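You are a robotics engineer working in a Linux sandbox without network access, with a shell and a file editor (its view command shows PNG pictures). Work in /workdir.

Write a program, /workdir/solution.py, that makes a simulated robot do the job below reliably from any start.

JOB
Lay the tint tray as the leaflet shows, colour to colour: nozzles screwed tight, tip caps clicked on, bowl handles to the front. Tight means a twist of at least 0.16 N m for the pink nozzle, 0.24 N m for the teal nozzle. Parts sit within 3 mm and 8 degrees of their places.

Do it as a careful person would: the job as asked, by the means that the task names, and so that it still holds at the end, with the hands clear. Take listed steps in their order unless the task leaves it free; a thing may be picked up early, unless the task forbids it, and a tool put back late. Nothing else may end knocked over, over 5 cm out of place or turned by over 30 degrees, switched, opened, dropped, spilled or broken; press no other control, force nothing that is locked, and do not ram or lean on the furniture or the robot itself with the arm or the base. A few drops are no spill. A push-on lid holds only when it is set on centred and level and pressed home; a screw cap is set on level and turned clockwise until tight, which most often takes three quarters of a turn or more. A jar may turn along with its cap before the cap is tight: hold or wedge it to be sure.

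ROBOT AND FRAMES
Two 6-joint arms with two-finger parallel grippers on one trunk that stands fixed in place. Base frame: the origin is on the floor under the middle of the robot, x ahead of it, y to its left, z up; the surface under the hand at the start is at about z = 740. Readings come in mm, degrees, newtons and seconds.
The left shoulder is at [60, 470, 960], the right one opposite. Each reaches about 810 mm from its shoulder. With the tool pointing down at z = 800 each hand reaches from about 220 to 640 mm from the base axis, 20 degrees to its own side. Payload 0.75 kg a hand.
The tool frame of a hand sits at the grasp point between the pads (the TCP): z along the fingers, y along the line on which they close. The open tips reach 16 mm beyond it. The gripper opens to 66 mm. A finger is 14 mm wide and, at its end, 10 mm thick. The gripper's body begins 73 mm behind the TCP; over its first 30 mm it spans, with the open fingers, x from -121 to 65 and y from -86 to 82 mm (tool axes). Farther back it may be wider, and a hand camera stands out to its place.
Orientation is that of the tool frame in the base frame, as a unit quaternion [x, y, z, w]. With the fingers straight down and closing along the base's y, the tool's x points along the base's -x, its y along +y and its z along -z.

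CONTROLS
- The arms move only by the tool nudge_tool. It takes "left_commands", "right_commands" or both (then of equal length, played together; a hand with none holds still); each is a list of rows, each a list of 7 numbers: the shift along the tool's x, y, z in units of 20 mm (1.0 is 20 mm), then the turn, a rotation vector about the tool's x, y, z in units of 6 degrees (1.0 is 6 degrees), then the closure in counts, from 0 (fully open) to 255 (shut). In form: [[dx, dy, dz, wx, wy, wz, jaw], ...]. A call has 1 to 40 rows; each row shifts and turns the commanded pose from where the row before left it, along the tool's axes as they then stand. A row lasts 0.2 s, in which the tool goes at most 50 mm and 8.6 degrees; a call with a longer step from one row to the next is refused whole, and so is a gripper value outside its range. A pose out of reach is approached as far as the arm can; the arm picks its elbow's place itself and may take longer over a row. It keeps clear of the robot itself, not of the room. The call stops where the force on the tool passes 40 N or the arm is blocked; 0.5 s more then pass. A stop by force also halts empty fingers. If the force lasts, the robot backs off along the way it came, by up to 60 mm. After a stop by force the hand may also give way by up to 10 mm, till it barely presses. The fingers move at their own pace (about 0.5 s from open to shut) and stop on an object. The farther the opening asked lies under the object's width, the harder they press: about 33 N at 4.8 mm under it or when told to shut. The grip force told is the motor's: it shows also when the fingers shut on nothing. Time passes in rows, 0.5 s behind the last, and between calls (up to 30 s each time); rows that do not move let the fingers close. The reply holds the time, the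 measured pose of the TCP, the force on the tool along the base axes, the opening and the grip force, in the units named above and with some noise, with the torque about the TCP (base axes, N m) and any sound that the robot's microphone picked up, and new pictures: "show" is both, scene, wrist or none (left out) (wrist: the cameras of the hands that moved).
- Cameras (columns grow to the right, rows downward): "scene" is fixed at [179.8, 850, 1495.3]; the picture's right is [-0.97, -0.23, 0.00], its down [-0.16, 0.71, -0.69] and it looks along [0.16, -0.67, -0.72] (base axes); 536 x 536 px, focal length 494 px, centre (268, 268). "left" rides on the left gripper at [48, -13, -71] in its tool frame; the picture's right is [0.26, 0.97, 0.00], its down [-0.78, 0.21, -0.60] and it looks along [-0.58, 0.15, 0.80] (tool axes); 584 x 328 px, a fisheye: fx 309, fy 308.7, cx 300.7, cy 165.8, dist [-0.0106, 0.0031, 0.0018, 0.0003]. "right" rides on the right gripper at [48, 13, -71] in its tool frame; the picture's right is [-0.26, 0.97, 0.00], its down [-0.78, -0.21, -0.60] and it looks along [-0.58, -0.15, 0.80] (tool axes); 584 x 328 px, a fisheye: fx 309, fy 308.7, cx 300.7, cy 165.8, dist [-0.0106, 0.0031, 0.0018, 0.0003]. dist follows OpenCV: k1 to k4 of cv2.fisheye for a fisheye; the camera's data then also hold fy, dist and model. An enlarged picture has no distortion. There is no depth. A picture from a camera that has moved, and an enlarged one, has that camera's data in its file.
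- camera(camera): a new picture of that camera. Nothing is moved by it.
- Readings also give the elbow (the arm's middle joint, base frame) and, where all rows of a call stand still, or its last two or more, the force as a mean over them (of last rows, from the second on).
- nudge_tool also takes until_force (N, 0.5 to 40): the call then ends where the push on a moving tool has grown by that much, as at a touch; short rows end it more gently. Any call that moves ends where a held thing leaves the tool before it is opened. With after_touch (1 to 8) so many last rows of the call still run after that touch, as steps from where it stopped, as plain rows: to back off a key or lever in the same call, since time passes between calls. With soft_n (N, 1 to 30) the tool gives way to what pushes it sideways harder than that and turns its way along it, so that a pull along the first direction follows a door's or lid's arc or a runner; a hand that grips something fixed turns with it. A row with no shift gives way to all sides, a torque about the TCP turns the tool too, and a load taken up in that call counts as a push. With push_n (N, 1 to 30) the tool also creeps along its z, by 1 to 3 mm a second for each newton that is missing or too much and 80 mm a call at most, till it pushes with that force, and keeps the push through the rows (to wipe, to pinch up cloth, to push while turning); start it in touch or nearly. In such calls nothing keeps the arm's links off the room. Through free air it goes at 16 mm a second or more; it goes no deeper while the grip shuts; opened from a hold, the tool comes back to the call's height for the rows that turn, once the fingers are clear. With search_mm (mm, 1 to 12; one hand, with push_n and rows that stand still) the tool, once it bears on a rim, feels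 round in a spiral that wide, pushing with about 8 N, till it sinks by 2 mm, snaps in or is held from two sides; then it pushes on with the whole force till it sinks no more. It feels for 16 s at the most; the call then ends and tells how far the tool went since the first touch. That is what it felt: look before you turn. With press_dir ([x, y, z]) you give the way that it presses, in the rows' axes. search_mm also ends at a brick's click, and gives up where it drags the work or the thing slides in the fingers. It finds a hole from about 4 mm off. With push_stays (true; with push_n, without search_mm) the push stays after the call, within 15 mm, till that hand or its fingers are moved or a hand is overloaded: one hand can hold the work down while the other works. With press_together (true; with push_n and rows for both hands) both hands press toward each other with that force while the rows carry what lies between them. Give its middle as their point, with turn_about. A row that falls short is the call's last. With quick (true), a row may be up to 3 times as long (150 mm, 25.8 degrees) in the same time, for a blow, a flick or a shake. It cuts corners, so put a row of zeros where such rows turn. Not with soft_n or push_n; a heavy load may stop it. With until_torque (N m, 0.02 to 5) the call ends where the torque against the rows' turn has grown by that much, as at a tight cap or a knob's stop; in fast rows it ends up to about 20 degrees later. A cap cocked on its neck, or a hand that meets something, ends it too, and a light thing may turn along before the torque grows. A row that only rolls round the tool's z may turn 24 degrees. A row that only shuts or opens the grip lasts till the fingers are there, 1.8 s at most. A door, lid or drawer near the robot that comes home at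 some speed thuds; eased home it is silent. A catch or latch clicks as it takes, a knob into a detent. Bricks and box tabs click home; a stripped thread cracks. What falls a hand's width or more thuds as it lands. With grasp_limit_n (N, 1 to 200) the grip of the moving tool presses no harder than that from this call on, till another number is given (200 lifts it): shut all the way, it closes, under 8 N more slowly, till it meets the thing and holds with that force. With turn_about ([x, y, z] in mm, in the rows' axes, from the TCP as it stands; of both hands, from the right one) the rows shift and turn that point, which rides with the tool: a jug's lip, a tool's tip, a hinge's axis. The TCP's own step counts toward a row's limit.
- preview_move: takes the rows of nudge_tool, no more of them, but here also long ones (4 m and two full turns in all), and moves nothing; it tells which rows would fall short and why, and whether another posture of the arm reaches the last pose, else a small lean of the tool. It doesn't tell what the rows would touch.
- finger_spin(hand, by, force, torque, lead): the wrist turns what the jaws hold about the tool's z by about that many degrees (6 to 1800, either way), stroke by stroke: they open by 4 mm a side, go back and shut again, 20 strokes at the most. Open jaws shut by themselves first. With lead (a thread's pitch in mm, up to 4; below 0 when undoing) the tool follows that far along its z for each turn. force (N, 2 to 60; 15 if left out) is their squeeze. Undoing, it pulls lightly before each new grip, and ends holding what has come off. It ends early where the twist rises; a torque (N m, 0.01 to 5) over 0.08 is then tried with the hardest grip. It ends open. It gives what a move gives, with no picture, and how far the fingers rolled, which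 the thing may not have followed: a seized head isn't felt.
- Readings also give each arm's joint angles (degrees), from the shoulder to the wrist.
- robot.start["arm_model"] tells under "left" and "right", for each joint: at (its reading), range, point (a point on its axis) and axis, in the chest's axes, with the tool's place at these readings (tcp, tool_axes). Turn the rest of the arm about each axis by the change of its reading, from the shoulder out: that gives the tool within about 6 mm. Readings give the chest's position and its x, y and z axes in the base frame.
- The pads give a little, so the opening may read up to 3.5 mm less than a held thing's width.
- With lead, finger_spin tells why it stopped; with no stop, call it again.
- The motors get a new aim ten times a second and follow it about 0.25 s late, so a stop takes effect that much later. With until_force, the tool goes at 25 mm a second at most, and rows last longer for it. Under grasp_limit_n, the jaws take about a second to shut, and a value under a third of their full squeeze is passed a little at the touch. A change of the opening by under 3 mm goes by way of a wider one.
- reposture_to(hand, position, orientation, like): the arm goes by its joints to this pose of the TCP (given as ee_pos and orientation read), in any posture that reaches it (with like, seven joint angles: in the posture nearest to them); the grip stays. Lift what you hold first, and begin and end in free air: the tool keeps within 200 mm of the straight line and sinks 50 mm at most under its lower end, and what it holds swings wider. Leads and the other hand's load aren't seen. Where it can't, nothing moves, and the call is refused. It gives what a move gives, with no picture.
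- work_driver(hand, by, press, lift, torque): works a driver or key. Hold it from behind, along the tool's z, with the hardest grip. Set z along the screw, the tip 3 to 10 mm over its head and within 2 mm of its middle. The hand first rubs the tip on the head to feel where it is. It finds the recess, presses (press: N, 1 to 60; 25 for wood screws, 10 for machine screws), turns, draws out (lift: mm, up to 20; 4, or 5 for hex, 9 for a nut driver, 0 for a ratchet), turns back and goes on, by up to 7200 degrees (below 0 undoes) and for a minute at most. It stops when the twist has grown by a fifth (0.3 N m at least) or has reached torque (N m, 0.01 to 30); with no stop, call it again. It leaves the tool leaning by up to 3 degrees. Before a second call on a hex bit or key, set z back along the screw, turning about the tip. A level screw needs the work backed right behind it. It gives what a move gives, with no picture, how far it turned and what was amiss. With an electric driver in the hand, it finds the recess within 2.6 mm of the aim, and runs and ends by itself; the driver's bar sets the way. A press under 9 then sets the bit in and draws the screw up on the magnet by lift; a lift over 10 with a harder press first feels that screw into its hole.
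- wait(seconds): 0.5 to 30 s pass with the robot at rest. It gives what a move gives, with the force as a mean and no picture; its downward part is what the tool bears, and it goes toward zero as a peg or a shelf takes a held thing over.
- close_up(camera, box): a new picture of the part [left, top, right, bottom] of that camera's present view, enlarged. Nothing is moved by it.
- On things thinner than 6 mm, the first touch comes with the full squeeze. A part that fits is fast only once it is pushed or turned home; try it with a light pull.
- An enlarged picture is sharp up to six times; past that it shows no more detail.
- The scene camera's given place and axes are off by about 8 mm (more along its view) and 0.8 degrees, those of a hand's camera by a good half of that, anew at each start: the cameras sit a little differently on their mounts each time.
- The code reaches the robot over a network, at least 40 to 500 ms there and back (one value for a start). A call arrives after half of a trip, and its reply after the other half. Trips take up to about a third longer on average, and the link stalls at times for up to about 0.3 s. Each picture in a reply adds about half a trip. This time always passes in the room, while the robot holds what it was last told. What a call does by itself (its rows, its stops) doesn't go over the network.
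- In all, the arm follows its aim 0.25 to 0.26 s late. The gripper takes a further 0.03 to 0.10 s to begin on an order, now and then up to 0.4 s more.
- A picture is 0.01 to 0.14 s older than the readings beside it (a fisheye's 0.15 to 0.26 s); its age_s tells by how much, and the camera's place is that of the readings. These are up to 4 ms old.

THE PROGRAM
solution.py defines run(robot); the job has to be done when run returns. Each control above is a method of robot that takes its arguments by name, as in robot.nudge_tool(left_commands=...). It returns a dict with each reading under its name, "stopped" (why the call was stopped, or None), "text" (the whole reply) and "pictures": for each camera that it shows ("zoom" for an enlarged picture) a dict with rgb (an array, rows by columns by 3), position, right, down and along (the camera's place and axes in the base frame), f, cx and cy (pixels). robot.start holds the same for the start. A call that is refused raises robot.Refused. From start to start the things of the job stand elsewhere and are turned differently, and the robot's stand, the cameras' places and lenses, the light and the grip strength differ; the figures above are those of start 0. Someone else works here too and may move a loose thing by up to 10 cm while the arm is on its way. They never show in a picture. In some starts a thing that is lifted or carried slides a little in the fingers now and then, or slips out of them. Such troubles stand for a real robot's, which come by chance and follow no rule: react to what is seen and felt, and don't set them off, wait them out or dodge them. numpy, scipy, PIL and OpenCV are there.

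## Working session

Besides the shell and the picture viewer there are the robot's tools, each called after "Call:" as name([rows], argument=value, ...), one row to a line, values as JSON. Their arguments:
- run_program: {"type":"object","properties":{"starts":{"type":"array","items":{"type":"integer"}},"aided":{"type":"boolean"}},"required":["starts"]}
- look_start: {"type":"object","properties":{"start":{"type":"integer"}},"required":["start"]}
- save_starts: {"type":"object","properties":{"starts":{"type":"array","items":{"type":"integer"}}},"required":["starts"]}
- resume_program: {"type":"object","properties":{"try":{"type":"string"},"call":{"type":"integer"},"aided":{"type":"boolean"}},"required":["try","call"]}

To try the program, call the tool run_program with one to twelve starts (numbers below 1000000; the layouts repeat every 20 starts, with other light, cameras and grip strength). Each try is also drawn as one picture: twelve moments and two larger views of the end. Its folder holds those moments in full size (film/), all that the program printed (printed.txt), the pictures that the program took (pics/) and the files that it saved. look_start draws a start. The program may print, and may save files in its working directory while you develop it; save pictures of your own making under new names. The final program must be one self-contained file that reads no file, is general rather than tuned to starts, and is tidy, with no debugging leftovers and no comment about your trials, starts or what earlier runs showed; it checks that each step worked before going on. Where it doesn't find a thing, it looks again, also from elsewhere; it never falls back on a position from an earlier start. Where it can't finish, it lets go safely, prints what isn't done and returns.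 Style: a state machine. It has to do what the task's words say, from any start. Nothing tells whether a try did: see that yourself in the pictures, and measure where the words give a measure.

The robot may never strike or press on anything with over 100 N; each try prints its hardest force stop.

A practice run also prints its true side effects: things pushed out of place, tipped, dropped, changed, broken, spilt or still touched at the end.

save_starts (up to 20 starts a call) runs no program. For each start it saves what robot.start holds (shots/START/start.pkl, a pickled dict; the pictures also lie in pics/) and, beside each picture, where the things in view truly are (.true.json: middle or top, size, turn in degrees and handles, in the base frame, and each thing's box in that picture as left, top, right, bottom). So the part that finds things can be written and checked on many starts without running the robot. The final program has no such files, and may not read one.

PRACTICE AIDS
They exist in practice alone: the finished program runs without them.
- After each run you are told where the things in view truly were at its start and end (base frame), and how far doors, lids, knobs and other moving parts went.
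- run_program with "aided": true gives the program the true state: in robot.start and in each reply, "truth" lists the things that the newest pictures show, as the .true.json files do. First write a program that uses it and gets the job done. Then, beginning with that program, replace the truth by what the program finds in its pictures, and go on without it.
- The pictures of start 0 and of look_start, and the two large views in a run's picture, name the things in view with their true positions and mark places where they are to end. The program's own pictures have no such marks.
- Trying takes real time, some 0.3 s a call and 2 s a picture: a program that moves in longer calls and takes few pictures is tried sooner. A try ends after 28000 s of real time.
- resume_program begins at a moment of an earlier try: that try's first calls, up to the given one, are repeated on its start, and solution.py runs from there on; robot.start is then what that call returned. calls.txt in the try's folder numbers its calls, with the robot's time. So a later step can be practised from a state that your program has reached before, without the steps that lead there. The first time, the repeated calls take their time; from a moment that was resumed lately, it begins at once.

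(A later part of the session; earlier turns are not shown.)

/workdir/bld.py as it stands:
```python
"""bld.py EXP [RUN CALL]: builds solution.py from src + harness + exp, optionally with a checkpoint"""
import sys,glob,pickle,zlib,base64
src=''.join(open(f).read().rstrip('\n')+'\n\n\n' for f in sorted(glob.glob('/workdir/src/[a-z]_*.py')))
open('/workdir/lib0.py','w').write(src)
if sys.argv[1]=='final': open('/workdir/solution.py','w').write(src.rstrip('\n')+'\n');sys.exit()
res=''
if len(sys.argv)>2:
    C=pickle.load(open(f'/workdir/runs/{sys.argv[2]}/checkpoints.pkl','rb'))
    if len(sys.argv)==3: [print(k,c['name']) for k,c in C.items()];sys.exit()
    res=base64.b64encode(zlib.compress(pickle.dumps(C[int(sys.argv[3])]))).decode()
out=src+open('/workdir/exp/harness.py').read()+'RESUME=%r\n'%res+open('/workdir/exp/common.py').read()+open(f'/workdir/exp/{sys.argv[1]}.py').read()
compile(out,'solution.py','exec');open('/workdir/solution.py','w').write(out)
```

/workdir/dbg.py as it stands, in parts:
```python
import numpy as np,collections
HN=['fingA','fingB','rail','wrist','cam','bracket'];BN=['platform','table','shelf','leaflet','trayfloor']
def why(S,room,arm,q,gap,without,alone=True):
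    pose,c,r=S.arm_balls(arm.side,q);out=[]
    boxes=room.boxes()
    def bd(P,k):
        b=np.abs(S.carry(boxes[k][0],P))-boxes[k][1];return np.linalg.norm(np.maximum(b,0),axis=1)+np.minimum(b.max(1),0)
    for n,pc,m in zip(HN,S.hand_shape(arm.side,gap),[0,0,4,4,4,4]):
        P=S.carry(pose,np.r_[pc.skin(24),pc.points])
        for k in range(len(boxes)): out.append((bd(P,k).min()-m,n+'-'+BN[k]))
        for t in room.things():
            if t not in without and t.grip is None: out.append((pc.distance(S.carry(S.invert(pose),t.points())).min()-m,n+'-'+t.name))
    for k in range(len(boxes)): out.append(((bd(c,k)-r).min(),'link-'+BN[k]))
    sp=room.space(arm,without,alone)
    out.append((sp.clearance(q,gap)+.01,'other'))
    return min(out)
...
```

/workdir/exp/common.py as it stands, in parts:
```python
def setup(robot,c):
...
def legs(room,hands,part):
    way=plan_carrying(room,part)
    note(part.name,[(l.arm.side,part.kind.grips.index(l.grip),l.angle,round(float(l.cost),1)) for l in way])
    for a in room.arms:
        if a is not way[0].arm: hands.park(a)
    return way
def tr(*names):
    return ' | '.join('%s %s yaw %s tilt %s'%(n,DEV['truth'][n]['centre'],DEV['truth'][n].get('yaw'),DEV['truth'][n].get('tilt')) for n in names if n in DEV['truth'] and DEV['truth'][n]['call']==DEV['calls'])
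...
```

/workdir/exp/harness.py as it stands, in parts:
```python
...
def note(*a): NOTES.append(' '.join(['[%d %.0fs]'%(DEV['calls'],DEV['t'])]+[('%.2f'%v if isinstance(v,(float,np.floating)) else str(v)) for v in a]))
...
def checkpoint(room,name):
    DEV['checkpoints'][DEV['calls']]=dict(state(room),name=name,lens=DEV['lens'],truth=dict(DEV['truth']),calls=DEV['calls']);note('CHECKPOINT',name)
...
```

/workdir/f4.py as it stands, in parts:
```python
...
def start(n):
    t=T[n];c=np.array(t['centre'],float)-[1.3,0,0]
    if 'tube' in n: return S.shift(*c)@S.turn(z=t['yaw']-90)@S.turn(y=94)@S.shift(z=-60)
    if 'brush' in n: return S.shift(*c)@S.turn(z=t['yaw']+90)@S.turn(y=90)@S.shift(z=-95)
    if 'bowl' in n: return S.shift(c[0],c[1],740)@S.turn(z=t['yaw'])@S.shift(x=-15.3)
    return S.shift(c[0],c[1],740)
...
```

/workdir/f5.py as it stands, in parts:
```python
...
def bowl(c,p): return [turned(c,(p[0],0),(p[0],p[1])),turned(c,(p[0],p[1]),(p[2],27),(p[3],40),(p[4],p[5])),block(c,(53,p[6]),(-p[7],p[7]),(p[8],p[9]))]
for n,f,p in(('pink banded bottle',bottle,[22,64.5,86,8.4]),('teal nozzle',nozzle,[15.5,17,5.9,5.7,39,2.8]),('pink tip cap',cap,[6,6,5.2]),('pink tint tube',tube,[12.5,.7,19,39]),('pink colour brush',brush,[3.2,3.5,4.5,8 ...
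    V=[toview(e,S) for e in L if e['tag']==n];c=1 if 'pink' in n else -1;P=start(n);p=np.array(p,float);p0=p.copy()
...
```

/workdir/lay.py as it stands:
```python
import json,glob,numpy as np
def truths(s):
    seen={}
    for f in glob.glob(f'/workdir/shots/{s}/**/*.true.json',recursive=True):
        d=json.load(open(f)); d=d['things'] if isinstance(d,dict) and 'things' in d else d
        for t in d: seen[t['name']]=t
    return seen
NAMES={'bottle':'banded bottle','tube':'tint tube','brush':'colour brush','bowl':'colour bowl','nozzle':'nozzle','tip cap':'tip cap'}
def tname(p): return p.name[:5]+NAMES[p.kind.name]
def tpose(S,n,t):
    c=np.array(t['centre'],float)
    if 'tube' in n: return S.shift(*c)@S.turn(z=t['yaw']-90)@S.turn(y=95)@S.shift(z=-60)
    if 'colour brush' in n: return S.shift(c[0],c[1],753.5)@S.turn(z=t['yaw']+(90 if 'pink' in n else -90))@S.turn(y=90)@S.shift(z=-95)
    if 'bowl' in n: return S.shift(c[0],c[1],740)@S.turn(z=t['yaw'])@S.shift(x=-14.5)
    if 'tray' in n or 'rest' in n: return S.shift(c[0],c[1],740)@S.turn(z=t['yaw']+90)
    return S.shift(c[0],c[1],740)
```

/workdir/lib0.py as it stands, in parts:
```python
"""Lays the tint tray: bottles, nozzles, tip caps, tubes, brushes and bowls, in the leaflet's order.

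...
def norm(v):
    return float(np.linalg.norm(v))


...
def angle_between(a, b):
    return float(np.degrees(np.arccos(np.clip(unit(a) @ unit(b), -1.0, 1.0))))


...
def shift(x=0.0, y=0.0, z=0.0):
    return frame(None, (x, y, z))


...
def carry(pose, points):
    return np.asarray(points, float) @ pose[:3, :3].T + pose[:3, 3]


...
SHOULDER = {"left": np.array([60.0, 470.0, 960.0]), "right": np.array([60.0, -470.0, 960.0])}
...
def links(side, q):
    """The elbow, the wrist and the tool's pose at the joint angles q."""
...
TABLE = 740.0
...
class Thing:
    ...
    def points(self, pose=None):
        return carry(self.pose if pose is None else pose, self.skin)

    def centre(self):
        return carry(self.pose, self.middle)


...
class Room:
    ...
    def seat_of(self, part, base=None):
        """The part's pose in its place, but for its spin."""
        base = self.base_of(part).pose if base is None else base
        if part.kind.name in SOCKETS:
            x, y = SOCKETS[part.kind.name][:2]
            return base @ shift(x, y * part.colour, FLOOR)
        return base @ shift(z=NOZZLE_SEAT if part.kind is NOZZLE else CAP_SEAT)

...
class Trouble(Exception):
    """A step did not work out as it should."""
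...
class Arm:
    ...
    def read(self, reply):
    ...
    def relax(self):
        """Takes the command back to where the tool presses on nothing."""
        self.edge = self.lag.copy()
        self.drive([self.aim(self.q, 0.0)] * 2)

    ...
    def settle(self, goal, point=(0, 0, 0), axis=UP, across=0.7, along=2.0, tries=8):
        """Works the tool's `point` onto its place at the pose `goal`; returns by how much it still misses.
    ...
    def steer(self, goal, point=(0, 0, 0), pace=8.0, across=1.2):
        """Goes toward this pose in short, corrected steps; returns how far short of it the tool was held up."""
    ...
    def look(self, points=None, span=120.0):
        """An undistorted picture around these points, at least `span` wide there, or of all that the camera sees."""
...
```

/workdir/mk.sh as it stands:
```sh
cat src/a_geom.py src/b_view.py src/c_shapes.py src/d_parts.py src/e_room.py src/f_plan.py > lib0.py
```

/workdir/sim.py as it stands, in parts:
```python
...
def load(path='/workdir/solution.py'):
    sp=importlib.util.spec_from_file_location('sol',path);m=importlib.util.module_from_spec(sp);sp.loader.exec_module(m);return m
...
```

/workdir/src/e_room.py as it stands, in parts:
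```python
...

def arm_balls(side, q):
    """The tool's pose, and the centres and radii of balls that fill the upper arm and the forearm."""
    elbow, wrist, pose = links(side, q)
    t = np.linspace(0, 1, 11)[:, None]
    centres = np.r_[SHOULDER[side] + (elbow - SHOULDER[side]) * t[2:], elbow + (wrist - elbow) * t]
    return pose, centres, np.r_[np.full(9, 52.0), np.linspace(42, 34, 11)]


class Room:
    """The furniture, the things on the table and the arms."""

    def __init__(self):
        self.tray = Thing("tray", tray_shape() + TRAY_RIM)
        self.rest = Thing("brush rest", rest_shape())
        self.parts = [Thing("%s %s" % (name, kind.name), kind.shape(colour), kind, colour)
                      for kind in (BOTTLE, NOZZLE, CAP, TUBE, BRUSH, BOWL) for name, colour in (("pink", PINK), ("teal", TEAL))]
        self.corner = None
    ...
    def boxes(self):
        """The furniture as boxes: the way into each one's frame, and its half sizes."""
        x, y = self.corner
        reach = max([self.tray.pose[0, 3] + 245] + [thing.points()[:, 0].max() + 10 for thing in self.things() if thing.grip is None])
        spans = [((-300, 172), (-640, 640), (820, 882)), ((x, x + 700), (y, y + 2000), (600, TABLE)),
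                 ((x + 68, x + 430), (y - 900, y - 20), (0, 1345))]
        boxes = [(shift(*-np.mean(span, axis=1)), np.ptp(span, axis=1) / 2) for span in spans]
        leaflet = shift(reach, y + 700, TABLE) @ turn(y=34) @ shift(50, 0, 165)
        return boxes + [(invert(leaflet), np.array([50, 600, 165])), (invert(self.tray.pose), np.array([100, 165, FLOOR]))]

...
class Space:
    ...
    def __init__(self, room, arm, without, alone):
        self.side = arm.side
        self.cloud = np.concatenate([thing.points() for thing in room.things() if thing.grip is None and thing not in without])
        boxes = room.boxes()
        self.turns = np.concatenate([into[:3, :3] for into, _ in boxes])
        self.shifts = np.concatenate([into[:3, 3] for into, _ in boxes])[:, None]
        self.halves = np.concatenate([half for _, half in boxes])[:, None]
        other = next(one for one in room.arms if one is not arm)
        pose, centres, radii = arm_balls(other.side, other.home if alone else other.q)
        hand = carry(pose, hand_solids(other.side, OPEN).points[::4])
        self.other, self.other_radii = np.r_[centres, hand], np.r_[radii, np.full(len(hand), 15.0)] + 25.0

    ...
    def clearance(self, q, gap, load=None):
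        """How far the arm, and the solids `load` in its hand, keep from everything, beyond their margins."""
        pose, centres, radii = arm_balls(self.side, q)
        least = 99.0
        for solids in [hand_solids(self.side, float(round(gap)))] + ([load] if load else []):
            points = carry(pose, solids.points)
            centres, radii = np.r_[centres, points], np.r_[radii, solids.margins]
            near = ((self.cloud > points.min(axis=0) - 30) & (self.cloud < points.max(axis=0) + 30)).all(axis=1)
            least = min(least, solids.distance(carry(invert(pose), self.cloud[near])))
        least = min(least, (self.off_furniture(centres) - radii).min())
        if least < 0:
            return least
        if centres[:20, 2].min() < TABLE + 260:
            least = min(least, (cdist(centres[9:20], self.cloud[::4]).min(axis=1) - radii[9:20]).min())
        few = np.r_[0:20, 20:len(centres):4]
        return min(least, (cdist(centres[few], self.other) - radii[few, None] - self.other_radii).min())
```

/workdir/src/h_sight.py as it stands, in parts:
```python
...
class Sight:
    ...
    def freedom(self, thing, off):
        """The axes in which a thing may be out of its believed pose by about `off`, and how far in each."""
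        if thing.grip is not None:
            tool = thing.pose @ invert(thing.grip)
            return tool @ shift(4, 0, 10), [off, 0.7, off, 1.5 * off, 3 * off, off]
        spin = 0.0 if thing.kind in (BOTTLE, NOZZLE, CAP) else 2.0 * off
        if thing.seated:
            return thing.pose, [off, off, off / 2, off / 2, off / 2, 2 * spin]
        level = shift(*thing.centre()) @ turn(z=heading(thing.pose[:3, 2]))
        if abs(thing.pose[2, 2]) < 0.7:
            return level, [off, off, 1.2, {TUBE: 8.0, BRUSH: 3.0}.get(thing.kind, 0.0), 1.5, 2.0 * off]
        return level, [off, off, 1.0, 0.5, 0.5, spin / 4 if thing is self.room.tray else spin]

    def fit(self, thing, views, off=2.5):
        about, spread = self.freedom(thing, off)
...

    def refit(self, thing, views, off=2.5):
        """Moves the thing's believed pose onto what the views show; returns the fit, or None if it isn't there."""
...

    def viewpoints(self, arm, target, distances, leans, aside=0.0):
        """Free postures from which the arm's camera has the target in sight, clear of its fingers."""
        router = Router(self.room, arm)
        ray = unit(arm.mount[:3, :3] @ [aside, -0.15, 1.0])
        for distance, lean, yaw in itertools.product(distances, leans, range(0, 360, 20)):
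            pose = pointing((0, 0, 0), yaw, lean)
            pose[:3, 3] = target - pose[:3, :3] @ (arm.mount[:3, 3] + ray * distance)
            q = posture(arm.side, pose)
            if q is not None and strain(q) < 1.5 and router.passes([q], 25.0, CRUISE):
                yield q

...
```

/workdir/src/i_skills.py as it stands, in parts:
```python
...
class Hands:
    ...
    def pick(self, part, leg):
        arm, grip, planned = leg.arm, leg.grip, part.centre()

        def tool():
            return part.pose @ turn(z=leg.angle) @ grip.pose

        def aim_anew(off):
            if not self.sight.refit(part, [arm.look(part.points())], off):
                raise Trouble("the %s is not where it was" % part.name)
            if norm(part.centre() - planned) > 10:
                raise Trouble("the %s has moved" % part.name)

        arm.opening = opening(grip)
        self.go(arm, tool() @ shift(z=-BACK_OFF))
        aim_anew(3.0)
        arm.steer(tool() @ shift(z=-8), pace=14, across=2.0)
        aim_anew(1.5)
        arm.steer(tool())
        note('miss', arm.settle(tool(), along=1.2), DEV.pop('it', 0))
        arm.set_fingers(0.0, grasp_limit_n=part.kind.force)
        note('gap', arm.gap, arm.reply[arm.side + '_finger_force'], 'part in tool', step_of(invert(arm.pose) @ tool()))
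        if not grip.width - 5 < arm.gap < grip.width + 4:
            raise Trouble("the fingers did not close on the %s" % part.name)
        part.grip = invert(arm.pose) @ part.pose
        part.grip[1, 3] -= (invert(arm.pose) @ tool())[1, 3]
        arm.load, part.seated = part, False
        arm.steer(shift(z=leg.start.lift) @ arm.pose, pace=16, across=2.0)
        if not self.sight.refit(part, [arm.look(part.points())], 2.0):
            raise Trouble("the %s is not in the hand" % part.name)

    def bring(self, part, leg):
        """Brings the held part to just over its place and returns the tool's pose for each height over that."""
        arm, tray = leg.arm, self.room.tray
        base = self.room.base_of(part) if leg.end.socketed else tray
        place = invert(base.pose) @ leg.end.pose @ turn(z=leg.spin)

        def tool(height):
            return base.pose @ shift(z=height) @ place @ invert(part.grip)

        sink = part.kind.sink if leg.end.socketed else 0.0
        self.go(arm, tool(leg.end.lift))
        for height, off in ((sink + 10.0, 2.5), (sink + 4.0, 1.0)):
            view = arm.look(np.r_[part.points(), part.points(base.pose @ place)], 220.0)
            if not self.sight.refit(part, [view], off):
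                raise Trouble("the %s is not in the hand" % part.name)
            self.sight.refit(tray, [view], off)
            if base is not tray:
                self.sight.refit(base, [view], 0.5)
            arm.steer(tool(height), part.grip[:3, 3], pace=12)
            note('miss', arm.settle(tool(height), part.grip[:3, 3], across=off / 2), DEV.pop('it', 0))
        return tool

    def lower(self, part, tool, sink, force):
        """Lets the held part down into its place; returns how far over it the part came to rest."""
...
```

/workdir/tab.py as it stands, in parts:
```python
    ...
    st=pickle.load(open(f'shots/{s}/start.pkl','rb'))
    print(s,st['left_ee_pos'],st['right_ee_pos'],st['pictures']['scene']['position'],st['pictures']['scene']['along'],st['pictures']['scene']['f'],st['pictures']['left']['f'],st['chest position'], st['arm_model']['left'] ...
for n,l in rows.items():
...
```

```bash
cd /workdir && python - <<'E'
p='src/e_room.py';s=open(p).read()
a=s.index('def arm_balls');b=s.index('class Room')
s=s[:a]+'''UPPER_BALLS = np.array([[0.2, 0.35, 0.5, 0.65, 0.8, 0.92, 1.0], [52, 52, 52, 52, 60, 75, 55]])
FORE_BALLS = np.array([[0.1, 0.17, 0.22, 0.27, 0.32, 0.37, 0.42, 0.48, 0.55, 0.63, 0.72, 0.81, 0.9, 1.0],
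                       [44, 30, 26, 26, 26, 26, 26, 29, 31, 35, 37, 38, 38, 38]])
BALL_RADII = np.r_[UPPER_BALLS[1], FORE_BALLS[1]]


def arm_balls(side, q):
    """The tool's pose, and the centres of balls that fill the upper arm and the forearm."""
    elbow, wrist, pose = links(side, q)
    upper = SHOULDER[side] + np.outer(UPPER_BALLS[0], elbow - SHOULDER[side])
    return pose, np.r_[upper, elbow + np.outer(FORE_BALLS[0], wrist - elbow)]


'''+s[b:]
s=s.replace("((x + 68, x + 430), (y - 900, y - 20), (0, 1345))]","((x + 85, x + 430), (y - 900, y - 37), (0, 1345)), ((x + 68, x + 430), (y - 900, y - 20), (1295, 1345))]")
s=s.replace("""        pose, centres, radii = arm_balls(other.side, other.home if alone else other.q)""","""        pose, centres = arm_balls(other.side, other.home if alone else other.q)""")
s=s.replace("np.r_[radii, np.full(len(hand), 15.0)] + 25.0","np.r_[BALL_RADII, np.full(len(hand), 15.0)] + 28.0")
s=s.replace("""        pose, centres, radii = arm_balls(self.side, q)
        least = 99.0
""","""        pose, centres = arm_balls(self.side, q)
        least, radii, limb = 99.0, BALL_RADII, len(BALL_RADII)
""")
s=s.replace("""        if centres[:20, 2].min() < TABLE + 260:
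            least = min(least, (cdist(centres[9:20], self.cloud[::4]).min(axis=1) - radii[9:20]).min())
        few = np.r_[0:20, 20:len(centres):4]
""","""        low = np.flatnonzero(centres[:limb, 2] < TABLE + 260)
        if len(low):
            least = min(least, (cdist(centres[low], self.cloud[::4]).min(axis=1) - radii[low]).min() - 6.0)
        few = np.r_[0:limb, limb:len(centres):4]
""")
open(p,'w').write(s)
s=open('dbg.py').read()
s=s.replace("BN=['platform','table','shelf','leaflet','trayfloor']","BN=['platform','table','shelf','shelftop','leaflet','trayfloor']").replace("pose,c,r=S.arm_balls(arm.side,q)","pose,c=S.arm_balls(arm.side,q);r=S.BALL_RADII")
open('dbg.py','w').write(s)
E
python bld.py x1; export OMP_NUM_THREADS=1 OPENBLAS_NUM_THREADS=1; (python p1.py $(seq 0 9) > /tmp/p1a.txt 2>&1 & python p1.py $(seq 10 19) > /tmp/p1b.txt 2>&1; wait); cat /tmp/p1a.txt /tmp/p1b.txt | awk '/START/{s=$2} /FAIL/{print s, $0}' | cut -c1-110
```

```text
0   pink tube     None 1s FAIL
1   pink bottle   None 1s FAIL
1   pink brush    None 12s FAIL
2   pink tube     r g26 lean  5>  5 c3.3 @-50,-225 5s FAIL
3   pink brush    None 1s FAIL
3   teal brush    None 1s FAIL
5   pink tube     r g26 lean  5>  5 c3.5 @-65,-225 7s FAIL
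5   pink brush    None 2s FAIL
6   pink tube     r g27 lean 10> 10 c3.3 @-65,-255 8s FAIL
6   pink brush    None 2s FAIL
7   pink tube     r g26 lean  5>  5 c3.2 @-80,-225 5s FAIL
7   pink brush    None 1s FAIL
7   teal brush    None 1s FAIL
8   pink tube     None 1s FAIL
9   pink tube     None 1s FAIL
10   pink bottle   None 1s FAIL
10   pink tube     None 1s FAIL
11   pink bottle   None 1s FAIL
12   pink brush    None 1s FAIL
12   teal brush    None 1s FAIL
13   pink brush    None 1s FAIL
13   teal brush    None 1s FAIL
14   pink tube     r g26 lean  5>  5 c3.3 @69,-254 5s FAIL
14   pink brush    None 1s FAIL
14   teal brush    None 1s FAIL
15   pink bottle   None 1s FAIL
15   pink tube     r g26 lean 16> 16 c5.7 @-80,-225 7s FAIL
15   teal tube     r g26 lean  5>  5 c3.2 @-20,-255 8s FAIL
15   pink brush    None 14s FAIL
16   pink tube     r g26 lean  5>  5 c3.3 @-35,-225 8s FAIL
16   pink brush    None 16s FAIL
17   pink brush    None 14s FAIL
18   pink bottle   None 1s FAIL
18   pink brush    None 1s FAIL
19   pink tube     l g21 lean 18> 18 c5.8 @160,-225 8s FAIL
```

```bash
cd /workdir && export OMP_NUM_THREADS=1 OPENBLAS_NUM_THREADS=1; WHY="pink bottle" python p1.py 1 10 11 15 18 | cut -c1-130
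```

```text
START 1 [411. 117.]
pink bottle here [676.  -8. 797.]
START 10 [330. 193.]
pink bottle here [635. -83. 797.]
    right 3 30 2 [(-108.0, 'link-shelf', 30), (-116.9, 'link-shelf', 45)]
    right 4 45 6 [(-79.1, 'link-shelf', 0), (-83.0, 'link-shelf', 15)]
    right 5 55 5 [(-69.6, 'link-shelf', 0), (-75.3, 'link-shelf', 15)]
    right 6 65 5 [(-64.2, 'link-shelf', 0), (-71.9, 'link-shelf', 15)]
    right 7 75 5 [(-62.2, 'link-shelf', 0), (-71.4, 'link-shelf', 15)]
    right 8 90 2 [(-76.7, 'link-shelf', 15), (-159.8, 'link-shelf', 60)]
    right 12 60 5 [(-65.3, 'link-shelf', 180), (-72.7, 'link-shelf', 195)]
    right 13 75 4 [(-62.2, 'link-shelf', 180), (-71.9, 'link-shelf', 195)]
    right 14 90 2 [(-77.7, 'link-shelf', 195), (-126.4, 'link-shelf', 225)]
START 11 [377. 160.]
pink bottle here [682. -93. 797.]
    right 4 45 3 [(-57.7, 'link-shelf', 15), (-65.7, 'link-shelf', 30)]
    right 5 55 3 [(-48.8, 'link-shelf', 15), (-83.7, 'link-shelf', 45)]
    right 6 65 3 [(-44.5, 'link-shelf', 15), (-86.1, 'link-shelf', 45)]
    right 7 75 2 [(-44.0, 'link-shelf', 15), (-89.4, 'link-shelf', 45)]
    right 12 60 3 [(-45.3, 'link-shelf', 195), (-86.5, 'link-shelf', 225)]
    right 13 75 2 [(-44.3, 'link-shelf', 195), (-89.7, 'link-shelf', 225)]
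START 15 [331. 149.]
pink bottle here [605. -92. 797.]
    right 3 30 6 [(-74.3, 'link-shelf', 0), (-74.9, 'link-shelf', 15)]
    right 4 45 8 [(-57.4, 'link-shelf', 0), (-59.5, 'link-shelf', 345)]
    right 5 55 6 [(-51.2, 'link-shelf', 0), (-51.9, 'link-shelf', 345)]
    right 6 65 6 [(-47.4, 'link-shelf', 345), (-48.5, 'link-shelf', 0)]
    right 7 75 6 [(-45.4, 'link-shelf', 345), (-48.8, 'link-shelf', 0)]
    right 8 90 3 [(-53.2, 'link-shelf', 0), (-65.6, 'link-shelf', 15)]
    right 12 60 7 [(-48.4, 'link-shelf', 165), (-49.0, 'link-shelf', 180)]
    right 13 75 6 [(-45.2, 'link-shelf', 165), (-49.2, 'link-shelf', 180)]
    right 14 90 3 [(-57.0, 'bracket-table', 180), (-66.9, 'link-shelf', 195)]
START 18 [375. 145.]
pink bottle here [ 680. -144.  797.]
    right 4 45 5 [(-54.0, 'link-shelf', 0), (-63.3, 'link-shelf', 15)]
    right 5 55 4 [(-46.6, 'link-shelf', 0), (-58.5, 'link-shelf', 15)]
    right 6 65 4 [(-41.1, 'link-shelf', 0), (-58.0, 'link-shelf', 15)]
    right 7 75 4 [(-40.1, 'link-shelf', 0), (-55.8, 'link-shelf', 15)]
    right 8 90 2 [(-55.4, 'link-shelf', 15), (-122.4, 'link-shelf', 45)]
    right 12 60 4 [(-42.2, 'link-shelf', 180), (-58.4, 'link-shelf', 195)]
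    right 13 75 4 [(-40.4, 'link-shelf', 180), (-55.1, 'link-shelf', 195)]
    right 14 90 2 [(-57.0, 'bracket-table', 195), (-122.0, 'link-shelf', 225)]
```

```bash
cd /workdir && export OMP_NUM_THREADS=1 OPENBLAS_NUM_THREADS=1; python - <<'E'
import pickle,numpy as np
s=pickle.load(open('shots/0/start.pkl','rb'))
m=s['arm_model']['right']
J=m['joints'] if isinstance(m,dict) and 'joints' in m else m
print([ (j['at'],j['range']) for j in J] if isinstance(J,list) else m)
from lay import *
import lib0 as S
for st in range(20):
    T=truths(st);out=[]
    for n in('pink colour brush','teal colour brush'):
        if n in T:
            p=tpose(S,n,T[n]);out.append('%s tail %s neck %s L%s R%s'%(n[:4],S.carry(p,[0,0,0])[:2].round(),S.carry(p,[0,0,107])[:2].round(),[round(S.norm((S.carry(p,[0,0,z])-S.SHOULDER['left'])[:2])) for z in(20,96,157)],[round(S.norm((S.carry(p,[0,0,z])-S.SHOULDER['right'])[:2])) for z in(20,96,157)]))
    print(st,T['tint tray']['centre'][:2],' | '.join(out).replace('.',''))
E
```

```text
{'at': [60.47, 15.46, 0.0, 85.81, 0.08, 79.45, 60.17], 'range': [[-175.0, 175.0], [-104.0, 70.0], [0.0, 0.0], [2.0, 178.0], [-175.0, 175.0], [-105.0, 126.0], [-175.0, 175.0]], 'point': [[60.0, -470.0, -48.1], [60.0, -470.0, 0.0], [60.0, -470.0, 0.0], [127.7, -350.5, 273.3], [224.4, -179.8, 234.2], [272.7, -94.5, 214.6], [271.9, -95.6, 109.9]], 'axis': [[0.0, 0.0, 1.0], [-0.8701, 0.4928, 0.0], [0.0, 0.0, 0.0], [-0.8701, 0.4928, 0.0], [0.4833, 0.8533, -0.1954], [-0.87, 0.4931, 0.0014], [-0.0074, -0.0102, -0.9999]], 'slides': [False, False, False, False, False, False, False], 'tcp': [271.3, -96.5, 14.9], 'tool_axes': [[-1.0, -0.0041, 0.0066], [-0.0042, 0.9999, -0.0102], [-0.0066, -0.0102, -0.9999]]}
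0 [331.0, 198.0] pink tail [483 305] neck [483 198] L[462, 497, 532] R[865, 800, 749] | teal tail [536  84] neck [536 191] L[600, 557, 528] R[746, 806, 856]
1 [411.0, 117.0] pink tail [557 317] neck [563 210] L[527, 560, 593] R[914, 854, 808] | teal tail [622  99] neck [616 206] L[662, 621, 594] R[813, 867, 913]
2 [353.0, 56.0] pink tail [559 226] neck [541 120] L[562, 590, 618] R[838, 771, 718] | teal tail [574  -1] neck [592 105] L[686, 650, 626] R[712, 774, 826]
3 [378.0, 47.0] pink tail [541 158] neck [547  51] L[585, 635, 678] R[776, 721, 679] | teal tail [606 -60] neck [600  47] L[746, 694, 655] R[694, 741, 781]
4 [325.0, 210.0] pink tail [514 352] neck [506 245] L[473, 496, 521] R[921, 853, 799] | teal tail [551 128] neck [559 235] L[589, 556, 535] R[791, 854, 907]
5 [375.0, 60.0] pink tail [526 186] neck [532  79] L[557, 605, 648] R[789, 732, 688] | teal tail [592 -31] neck [586  76] L[716, 665, 627] R[702, 751, 793]
6 [364.0, 52.0] pink tail [529 169] neck [518  63] L[566, 606, 643] R[776, 712, 662] | teal tail [559 -54] neck [570  52] L[711, 666, 634] R[664, 721, 770]
7 [472.0, 57.0] pink tail [631 238] neck [640 131] L[626, 666, 702] R[895, 843, 803] | teal tail [703  22] neck [694 129] L[771, 726, 694] R[821, 865, 904]
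8 [303.0, 209.0] pink tail [476 340] neck [463 234] L[439, 462, 489] R[892, 821, 765] | teal tail [502 115] neck [515 221] L[557, 523, 503] R[751, 818, 873]
9 [334.0, 194.0] pink tail [480 341] neck [480 234] L[446, 476, 508] R[896, 829, 777] | teal tail [534 120] neck [534 227] L[578, 538, 512] R[773, 834, 885]
10 [330.0, 193.0] pink tail [484 304] neck [481 197] L[463, 496, 529] R[865, 798, 746] | teal tail [531  82] neck [534 189] L[598, 557, 529] R[741, 803, 854]
11 [377.0, 160.0] pink tail [562 279] neck [568 172] L[546, 583, 618] R[886, 827, 782] | teal tail [628  62] neck [622 169] L[687, 644, 613] R[791, 843, 888]
12 [399.0, 110.0] pink tail [599 185] neck [584  79] L[617, 649, 679] R[831, 768, 719] | teal tail [622 -40] neck [637  66] L[748, 709, 683] R[722, 779, 827]
13 [410.0, 57.0] pink tail [576 213] neck [570 106] L[585, 621, 655] R[839, 778, 731] | teal tail [618 -10] neck [624  97] L[724, 682, 652] R[737, 791, 837]
14 [420.0, 47.0] pink tail [565 179] neck [578  73] L[595, 645, 689] R[809, 758, 720] | teal tail [646 -33] neck [633  73] L[757, 704, 665] R[741, 783, 820]
15 [331.0, 149.0] pink tail [478 270] neck [478 163] L[472, 512, 550] R[833, 768, 717] | teal tail [532  50] neck [532 157] L[619, 573, 540] R[717, 776, 825]
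16 [356.0, 47.0] pink tail [522 190] neck [514  83] L[549, 590, 628] R[788, 725, 675] | teal tail [559 -35] neck [567  72] L[697, 651, 618] R[677, 734, 781]
17 [374.0, 156.0] pink tail [540 271] neck [549 164] L[529, 570, 608] R[867, 809, 765] | teal tail [612  56] neck [603 163] L[677, 630, 597] R[776, 826, 870]
18 [375.0, 145.0] pink tail [520 251] neck [523 144] L[519, 560, 598] R[839, 778, 731] | teal tail [581  32] neck [578 139] L[668, 621, 587] R[737, 791, 837]
19 [313.0, 207.0] pink tail [494 382] neck [488 275] L[446, 467, 491] R[938, 869, 815] | teal tail [537 159] neck [543 266] L[560, 528, 509] R[806, 871, 924]
```

```bash
cd /workdir && export OMP_NUM_THREADS=1 OPENBLAS_NUM_THREADS=1; WHY="pink brush" python p1.py 3 5 12 18 | cut -c1-130;  WHY="pink brush" GOAL=1 python p1.py 17 | cut -c1-130
```

```text
START 3 [378.  47.]
pink brush here [546.  63. 753.]
    left 3 90 4 [(-19.9, 'rail-pink bottle', 30), (-24.3, 'wrist-pink bottle', 45)]
    left 4 105 5 [(-19.9, 'rail-pink bottle', 15), (-23.8, 'wrist-pink tip cap', 30)]
    left 5 120 5 [(-7.8, 'rail-pink tube', 0), (-19.6, 'rail-pink bottle', 15)]
    left 6 135 4 [(-7.8, 'rail-pink tube', 0), (-19.6, 'rail-pink tube', 15)]
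    left 9 90 4 [(-19.3, 'rail-pink bottle', 195), (-21.6, 'wrist-pink tip cap', 210)]
    left 10 105 5 [(-19.9, 'rail-pink bottle', 195), (-21.3, 'wrist-pink tip cap', 210)]
    left 11 120 5 [(-9.4, 'bracket-pink bowl', 180), (-19.6, 'rail-pink bottle', 195)]
    left 12 135 4 [(-17.5, 'bracket-pink bowl', 180), (-19.8, 'bracket-pink bowl', 210)]
    right 0 55 1 [(-19.6, 'rail-teal tube', 30)]
    right 1 65 1 [(-36.8, 'rail-table', 60)]
    right 7 60 1 [(-37.7, 'rail-table', 240)]
START 5 [375.  60.]
pink brush here [531.  91. 753.]
    left 2 75 3 [(-31.3, 'wrist-teal tip cap', 30), (-33.9, 'wrist-teal bottle', 60)]
    left 3 90 5 [(-19.9, 'rail-pink nozzle', 15), (-28.9, 'wrist-pink bottle', 60)]
    left 4 105 7 [(-12.8, 'rail-pink bottle', 0), (-20.0, 'rail-pink nozzle', 15)]
    left 5 120 4 [(-3.3, 'rail-pink tube', 345), (-13.9, 'rail-pink tube', 0)]
    left 6 135 4 [(-5.1, 'rail-pink tube', 345), (-19.8, 'rail-pink tube', 0)]
    left 8 75 2 [(-26.5, 'wrist-teal tip cap', 210), (-30.7, 'rail-table', 240)]
    left 9 90 4 [(-19.9, 'rail-pink nozzle', 195), (-30.3, 'wrist-pink bottle', 240)]
    left 10 105 7 [(-12.8, 'rail-pink bottle', 180), (-19.9, 'rail-pink bottle', 210)]
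    left 11 120 3 [(-4.1, 'rail-pink tube', 165), (-18.1, 'rail-pink tube', 180)]
    left 12 135 5 [(-10.1, 'bracket-pink bowl', 165), (-19.8, 'rail-pink tube', 180)]
START 12 [399. 110.]
pink brush here [586.  91. 753.]
    left 2 75 2 [(-35.9, 'wrist-teal nozzle', 45), (-36.0, 'wrist-teal bottle', 60)]
    left 3 90 4 [(-19.6, 'rail-teal bottle', 30), (-27.9, 'wrist-teal nozzle', 45)]
    left 4 105 4 [(-6.4, 'rail-pink nozzle', 15), (-19.8, 'rail-pink bottle', 30)]
    left 5 120 2 [(-5.4, 'rail-pink nozzle', 15), (-18.9, 'rail-pink bottle', 30)]
    left 6 135 4 [(-1.6, 'rail-pink tube', 15), (-13.8, 'rail-pink tube', 30)]
    left 8 75 1 [(-35.7, 'wrist-teal nozzle', 240)]
    left 9 90 3 [(-17.5, 'rail-pink bottle', 210), (-29.9, 'wrist-pink bottle', 240)]
    left 10 105 4 [(-6.4, 'rail-pink nozzle', 195), (-19.9, 'rail-pink bottle', 210)]
    left 11 120 3 [(-4.1, 'rail-pink bottle', 195), (-18.1, 'rail-pink bottle', 210)]
    left 12 135 5 [(-7.5, 'bracket-table', 195), (-13.6, 'rail-pink tube', 210)]
START 18 [375. 145.]
pink brush here [523. 156. 753.]
    left 0 55 1 [(-35.9, 'wrist-teal tube', 45)]
    left 1 65 5 [(-19.9, 'rail-teal bottle', 15), (-25.9, 'wrist-teal nozzle', 30)]
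    left 2 75 5 [(-19.9, 'rail-teal bottle', 15), (-32.4, 'wrist-teal bottle', 60)]
    left 3 90 7 [(-14.5, 'rail-pink nozzle', 0), (-19.8, 'rail-pink nozzle', 15)]
    left 4 105 8 [(-0.1, 'rail-pink nozzle', 345), (-19.7, 'rail-pink bottle', 0)]
    left 5 120 3 [(-3.3, 'rail-pink tube', 345), (-18.6, 'rail-pink bottle', 0)]
    left 6 135 6 [(-7.9, 'fingB-teal brush', 330), (-15.4, 'rail-pink tube', 345)]
    left 7 60 2 [(-24.4, 'wrist-teal nozzle', 210), (-37.7, 'rail-table', 240)]
    left 8 75 5 [(-15.6, 'rail-teal bottle', 180), (-19.9, 'rail-teal bottle', 195)]
    left 9 90 7 [(-18.4, 'rail-pink nozzle', 180), (-20.0, 'rail-pink bottle', 195)]
    left 10 105 7 [(-0.1, 'rail-pink nozzle', 165), (-19.7, 'rail-pink bottle', 180)]
    left 11 120 3 [(-8.2, 'rail-pink tube', 165), (-19.9, 'rail-pink tube', 180)]
    left 12 135 7 [(-12.7, 'bracket-table', 150), (-16.8, 'rail-pink tube', 165)]
    left 15 90 1 [(-14.5, 'rail-pink nozzle', 0)]
    left 16 75 1 [(-15.2, 'rail-teal bottle', 180)]
START 17 [374. 156.]
pink brush here [548. 176. 753.]
    left 1 65 3 [(-20.0, 'rail-teal bottle', 30), (-28.7, 'wrist-teal nozzle', 45)]
    left 2 75 5 [(-17.7, 'rail-teal nozzle', 15), (-19.9, 'rail-teal bottle', 30)]
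    left 3 90 7 [(-3.8, 'rail-pink bottle', 0), (-19.2, 'rail-pink bottle', 15)]
    left 4 105 8 [(2.4, 'fingB-table', 345), (-3.8, 'rail-pink bottle', 0)]
    left 5 120 3 [(1.9, 'fingB-table', 345), (-13.1, 'rail-pink tube', 0)]
    left 6 135 6 [(-1.0, 'fingB-teal brush', 345), (-8.3, 'fingB-teal brush', 330)]
    left 7 60 2 [(-20.0, 'rail-teal bottle', 210), (-37.7, 'rail-table', 240)]
    left 8 75 4 [(-17.7, 'rail-teal nozzle', 195), (-19.9, 'rail-teal bottle', 210)]
    left 9 90 7 [(-3.8, 'rail-pink bottle', 180), (-19.2, 'rail-pink bottle', 195)]
    left 10 105 8 [(2.3, 'fingA-table', 165), (-3.8, 'rail-pink bottle', 180)]
    left 11 120 3 [(-0.4, 'fingA-teal brush', 165), (-13.1, 'rail-pink tube', 180)]
    left 12 135 7 [(-7.5, 'bracket-table', 165), (-11.2, 'rail-pink tube', 180)]
    left 15 90 1 [(-2.0, 'rail-pink bottle', 0)]
    left 0 55 16 [(31.6, 'fingA-pink tube', 270), (30.0, 'fingA-pink tube', 285)]
    left 1 65 14 [(25.0, 'cam-teal bowl', 285), (24.0, 'fingA-pink tube', 315)]
    left 2 75 11 [(21.9, 'cam-pink bowl', 240), (11.5, 'cam-teal bowl', 300)]
    left 3 90 8 [(-0.8, 'cam-pink bowl', 240), (-1.1, 'fingA-pink tube', 30)]
    left 4 105 4 [(-19.8, 'rail-pink bottle', 45), (-20.0, 'rail-pink tip cap', 60)]
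    left 7 60 15 [(26.1, 'fingB-pink tube', 150), (15.3, 'fingB-pink tube', 180)]
    left 8 75 13 [(-5.4, 'bracket-teal bowl', 105), (-5.6, 'bracket-teal bowl', 135)]
    left 9 90 12 [(-25.8, 'bracket-table', 255), (-25.8, 'bracket-table', 240)]
    left 10 105 10 [(-64.8, 'bracket-table', 240), (-64.8, 'bracket-table', 225)]
    left 13 60 1 [(17.5, 'fingA-pink tube', 0)]
    left 16 75 1 [(-11.0, 'wrist-platform', 180)]
    left 17 0 2 [(29.0, 'fingB-pink tube', 180), (29.0, 'fingA-pink tube', 0)]
    left 18 15 2 [(27.4, 'fingB-pink tube', 180), (27.1, 'fingA-pink tube', 0)]
    left 19 30 2 [(28.2, 'fingB-pink tube', 180), (27.4, 'fingA-pink tube', 0)]
    left 20 45 1 [(29.7, 'fingA-pink tube', 0)]
```

```bash
cd /workdir && python - <<'E'
p='src/h_sight.py';s=open(p).read()
s=s.replace("[off, 0.7, off, 1.5 * off, 3 * off, off]","[off, 0.5, off, 1.5 * off, 2.5 * off, off]")
s=s.replace('''    def viewpoints(''','''    def check_grip(self, part, view):
        """Tells whether the part is still in the fingers, and follows it where it has slid in them."""
        loose = self.fit(part, [view], 2.5)
        slid = norm(carry(loose.pose, part.middle) - part.centre()) > 2.5 or angle_between(loose.pose[:3, 2], part.pose[:3, 2]) > 5
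        return self.refit(part, [view], 2.5 if slid else 0.25) is not None

    def viewpoints(''')
open(p,'w').write(s)
p='src/i_skills.py';s=open(p).read()
s=s.replace("if not self.sight.refit(part, [arm.look(part.points())], 2.0):\n            raise Trouble(\"the %s is not in the hand\"","if not self.sight.check_grip(part, arm.look(part.points())):\n            raise Trouble(\"the %s is not in the hand\"")
s=s.replace("if not self.sight.refit(part, [view], off):\n                raise Trouble(\"the %s is not in the hand\"","if not self.sight.check_grip(part, view):\n                raise Trouble(\"the %s is not in the hand\"")
open(p,'w').write(s)
E
cat > exp/x3.py <<'E'
def work(robot,c):
    room,sight,hands=setup(robot,c)
    part=room.parts[2];leg=legs(room,hands,part)[0];arm=leg.arm
    hands.pick(part,leg);checkpoint(room,'nozzle picked');tool=hands.bring(part,leg);checkpoint(room,'nozzle over')
    for dx,dy in((0,0),(1,0),(-1,0),(0,1),(0,-1),(2,0),(-2,0),(0,2),(0,-2)):
        t=lambda h:shift(dx,dy)@tool(h)
        arm.settle(t(18),part.grip[:3,3],across=0.5)
        h=hands.lower(part,t,14,4.0);v=arm.look(part.points(),120)
        note('TRY',dx,dy,'height',h,'off',(part.pose[:3,3]-room.seat_of(part)[:3,3])[:2],tr('pink nozzle','pink banded bottle'))
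        arm.relax();arm.steer(t(20),part.grip[:3,3],pace=10)
        view=arm.look(np.r_[part.points(),room.parts[0].points()],220.);sight.check_grip(part,view);sight.refit(room.tray,[view],1.0);sight.refit(room.parts[0],[view],0.5)
E
python bld.py x3 014_start2 137
```

```text
(no output)
```

Call:
resume_program(try="014_start2", call=137, aided=true)

```text
start 2: the program ran to its end; ended at 477 s after 222 calls; force stops 0; side effects: lay nozzle pink is still touched; picture: runs/016_start2/film.png
truly, at the start (base frame, mm): tint tray middle [353.0, 56.0, 766.0], turned -88.0 degrees; pink colour bowl middle [538.0, 395.0, 766.0], turned -15.0 degrees; pink banded bottle middle [594.0, -240.0, 797.0], turned 135.0 degrees; pink tint tube middle [287.0, -200.0, 750.0], turned 15.0 degrees; pink colour brush middle [543.0, 132.0, 753.0], turned 170.0 degrees; teal colour bowl middle [350.0, 356.0, 766.0], turned 30.0 degrees; teal banded bottle middle [543.0, -64.0, 797.0], turned 90.0 degrees; teal tint tube middle [373.0, -198.0, 750.0], turned 3.0 degrees; teal colour brush middle [590.0, 93.0, 753.0], turned 170.0 degrees; pink nozzle middle [569.0, -128.0, 765.0], turned -122.0 degrees; pink tip cap middle [464.0, -188.0, 749.0], turned 100.0 degrees; teal nozzle middle [503.0, -142.0, 765.0], turned 171.0 degrees; teal tip cap middle [528.0, -192.0, 749.0], turned -59.0 degrees; brush rest middle [567.0, 112.0, 745.0], turned -100.0 degrees
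truly, at the end (base frame, mm): tint tray middle [353.0, 56.0, 766.0], turned -88.0 degrees; pink colour bowl middle [538.0, 395.0, 766.0], turned -15.0 degrees; pink banded bottle middle [413.0, 92.0, 818.0], turned -99.0 degrees; pink tint tube middle [287.0, -200.0, 750.0], turned 15.0 degrees; pink colour brush middle [543.0, 132.0, 753.0], turned 170.0 degrees; teal colour bowl middle [350.0, 356.0, 766.0], turned 30.0 degrees; teal banded bottle middle [416.0, 22.0, 804.0], turned 104.0 degrees; teal tint tube middle [373.0, -198.0, 750.0], turned 3.0 degrees; teal colour brush middle [590.0, 93.0, 753.0], turned 170.0 degrees; pink nozzle middle [412.0, 90.0, 892.0], turned -41.0 degrees; pink tip cap middle [464.0, -188.0, 749.0], turned 100.0 degrees; brush rest middle [567.0, 112.0, 745.0], turned -100.0 degrees; pink mailer right front ear middle [305.0, 712.0, 741.0], turned to -0.0 degrees (shut 90.0, open 0.0); tint tray leaflet middle [778.0, 179.0, 873.0], turned -96.0 degrees; pink mailer right inner wall middle [385.0, 634.0, 741.0], turned to -0.0 degrees (shut 90.0, open 0.0); pink mailer right wall top middle [385.0, 667.0, 741.0], turned to -0.0 degrees (shut 90.0, open 0.0)
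truly, parts that move: pink mailer right inner wall turns from 90 (shut) to 0 (open) degrees: -0 at the start, -0 to -0 on the way, -0 at the end; pink mailer right front ear turns from 90 (shut) to 0 (open) degrees: -0 at the start, -0 to -0 on the way, -0 at the end; pink mailer right wall top turns from 90 (shut) to 0 (open) degrees: -0 at the start, -0 to -0 on the way, -0 at the end
```

```bash
cd /workdir && grep -E "TRY|fit pink nozzle|bear|short" runs/016_start2/notes.txt | cut -c1-190 | head -32
```

```text
[140 245s]   fit pink nozzle OK n [84] sup 0.97 moved [-0.45 -0.27 -0.76] 0.3deg doubt 0.4 err [ 1.13  1.98 -0.76] tilt true 0 mine 0.3
[146 250s]   fit pink nozzle OK n [73] sup 0.94 moved [ 0.19  0.36 -0.25] 0.1deg doubt 0.4 err [ 1.31  2.34 -1.01] tilt true 0 mine 0.3
[156 260s]   fit pink nozzle OK n [50] sup 0.67 moved [ 0.09 -0.21  0.05] 0.1deg doubt 0.3 err [ 1.47  1.33 -1.21] tilt true 1 mine 1.1
[158 267s]   fit pink nozzle OK n [33] sup 0.89 moved [-0.01  0.1   0.13] 0.1deg doubt 0.4 err [ 0.9   3.08 -0.83] tilt true 0 mine 0.3
[161 270s]   fit pink nozzle OK n [32] sup 0.86 moved [-0.05 -0.01  0.03] 0.0deg doubt 0.4 err [ 0.89  2.59 -0.99] tilt true 0 mine 0.1
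[177 287s] short 3.01 6
[179 290s]    bear 0.40 [415.3   96.47 878.1 ] [10.3, 15.6, 10.2]
[180 291s]    bear 0.70 [415.51  96.57 878.1 ] [4.1, 6.2, 10.4]
[181 292s]    bear 1.00 [415.82  96.55 877.69] [7.1, 10.2, 7.5]
[182 292s] TRY 0 0 height 13.70 off [4.08 4.21] pink nozzle [415.0, 95.0, 885.0] yaw -44.0 tilt 4 | pink banded bottle [415.0, 96.0, 805.0] yaw -101.0 tilt 3
[187 297s]   fit pink nozzle OK n [35] sup 0.85 moved [ 0.05 -0.1   0.01] 0.1deg doubt 0.4 err [ 0.62  3.29 -0.68] tilt true 2 mine 1.4
[194 305s] short 2.06 10
[196 308s]    bear 0.40 [416.3   97.71 877.68] [3.9, 6.4, 7.3]
[197 309s]    bear 0.70 [416.33  98.   877.39] [8.5, 15.2, 10.6]
[198 310s]    bear 1.00 [414.22  95.62 870.48] [-3.1, -3.8, 5.4]
[199 311s]    bear 1.00 [413.81  95.71 870.45] [-0.1, 1.1, 7.9]
[200 311s] TRY 1 0 height 5.58 off [2.25 1.93] pink nozzle [414.0, 95.0, 878.0] yaw -44.0 tilt 0 | pink banded bottle [414.0, 95.0, 804.0] yaw -102.0 tilt 0
[206 317s]   fit pink nozzle OK n [34] sup 0.85 moved [ 0.04 -0.01  0.04] 0.1deg doubt 0.4 err [ 1.15  2.43 -1.2 ] tilt true 1 mine 1.1
[223 335s] short -3.79 21
[225 338s]    bear 0.40 [412.46  93.23 870.81] [7.4, 10.5, 8.9]
[226 339s]    bear 0.70 [412.48  93.61 870.7 ] [8.2, 13.0, 11.0]
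[227 340s]    bear 1.00 [412.6  94.  870.5] [11.1, 14.6, 12.1]
[228 340s] TRY -1 0 height 5.03 off [0.4  0.71] pink nozzle [413.0, 93.0, 878.0] yaw -44.0 tilt 1 | pink banded bottle [413.0, 94.0, 804.0] yaw -102.0 tilt 1
[235 347s]   fit pink nozzle OK n [37] sup 0.90 moved [-0.03  0.03  0.03] 0.0deg doubt 0.3 err [ 0.32  2.71 -1.62] tilt true 1 mine 1.4
[245 358s] short -2.68 15
[247 360s]    bear 0.40 [412.77  94.85 870.47] [9.8, 16.7, 8.9]
[248 362s]    bear 0.70 [412.61  94.74 870.49] [10.9, 16.4, 11.2]
[249 363s]    bear 1.00 [412.32  94.82 870.45] [5.5, 8.0, 10.2]
[250 363s] TRY 0 1 height 5.77 off [0.37 1.68] pink nozzle [412.0, 94.0, 878.0] yaw -43.0 tilt 1 | pink banded bottle [413.0, 95.0, 804.0] yaw -101.0 tilt 1
[257 370s]   fit pink nozzle OK n [35] sup 0.85 moved [-0.    0.03  0.06] 0.1deg doubt 0.4 err [ 1.27  2.89 -0.71] tilt true 1 mine 0.9
[262 375s] short 0.45 10
[264 378s]    bear 0.40 [412.35  92.99 870.5 ] [9.2, 14.5, 8.2]
```

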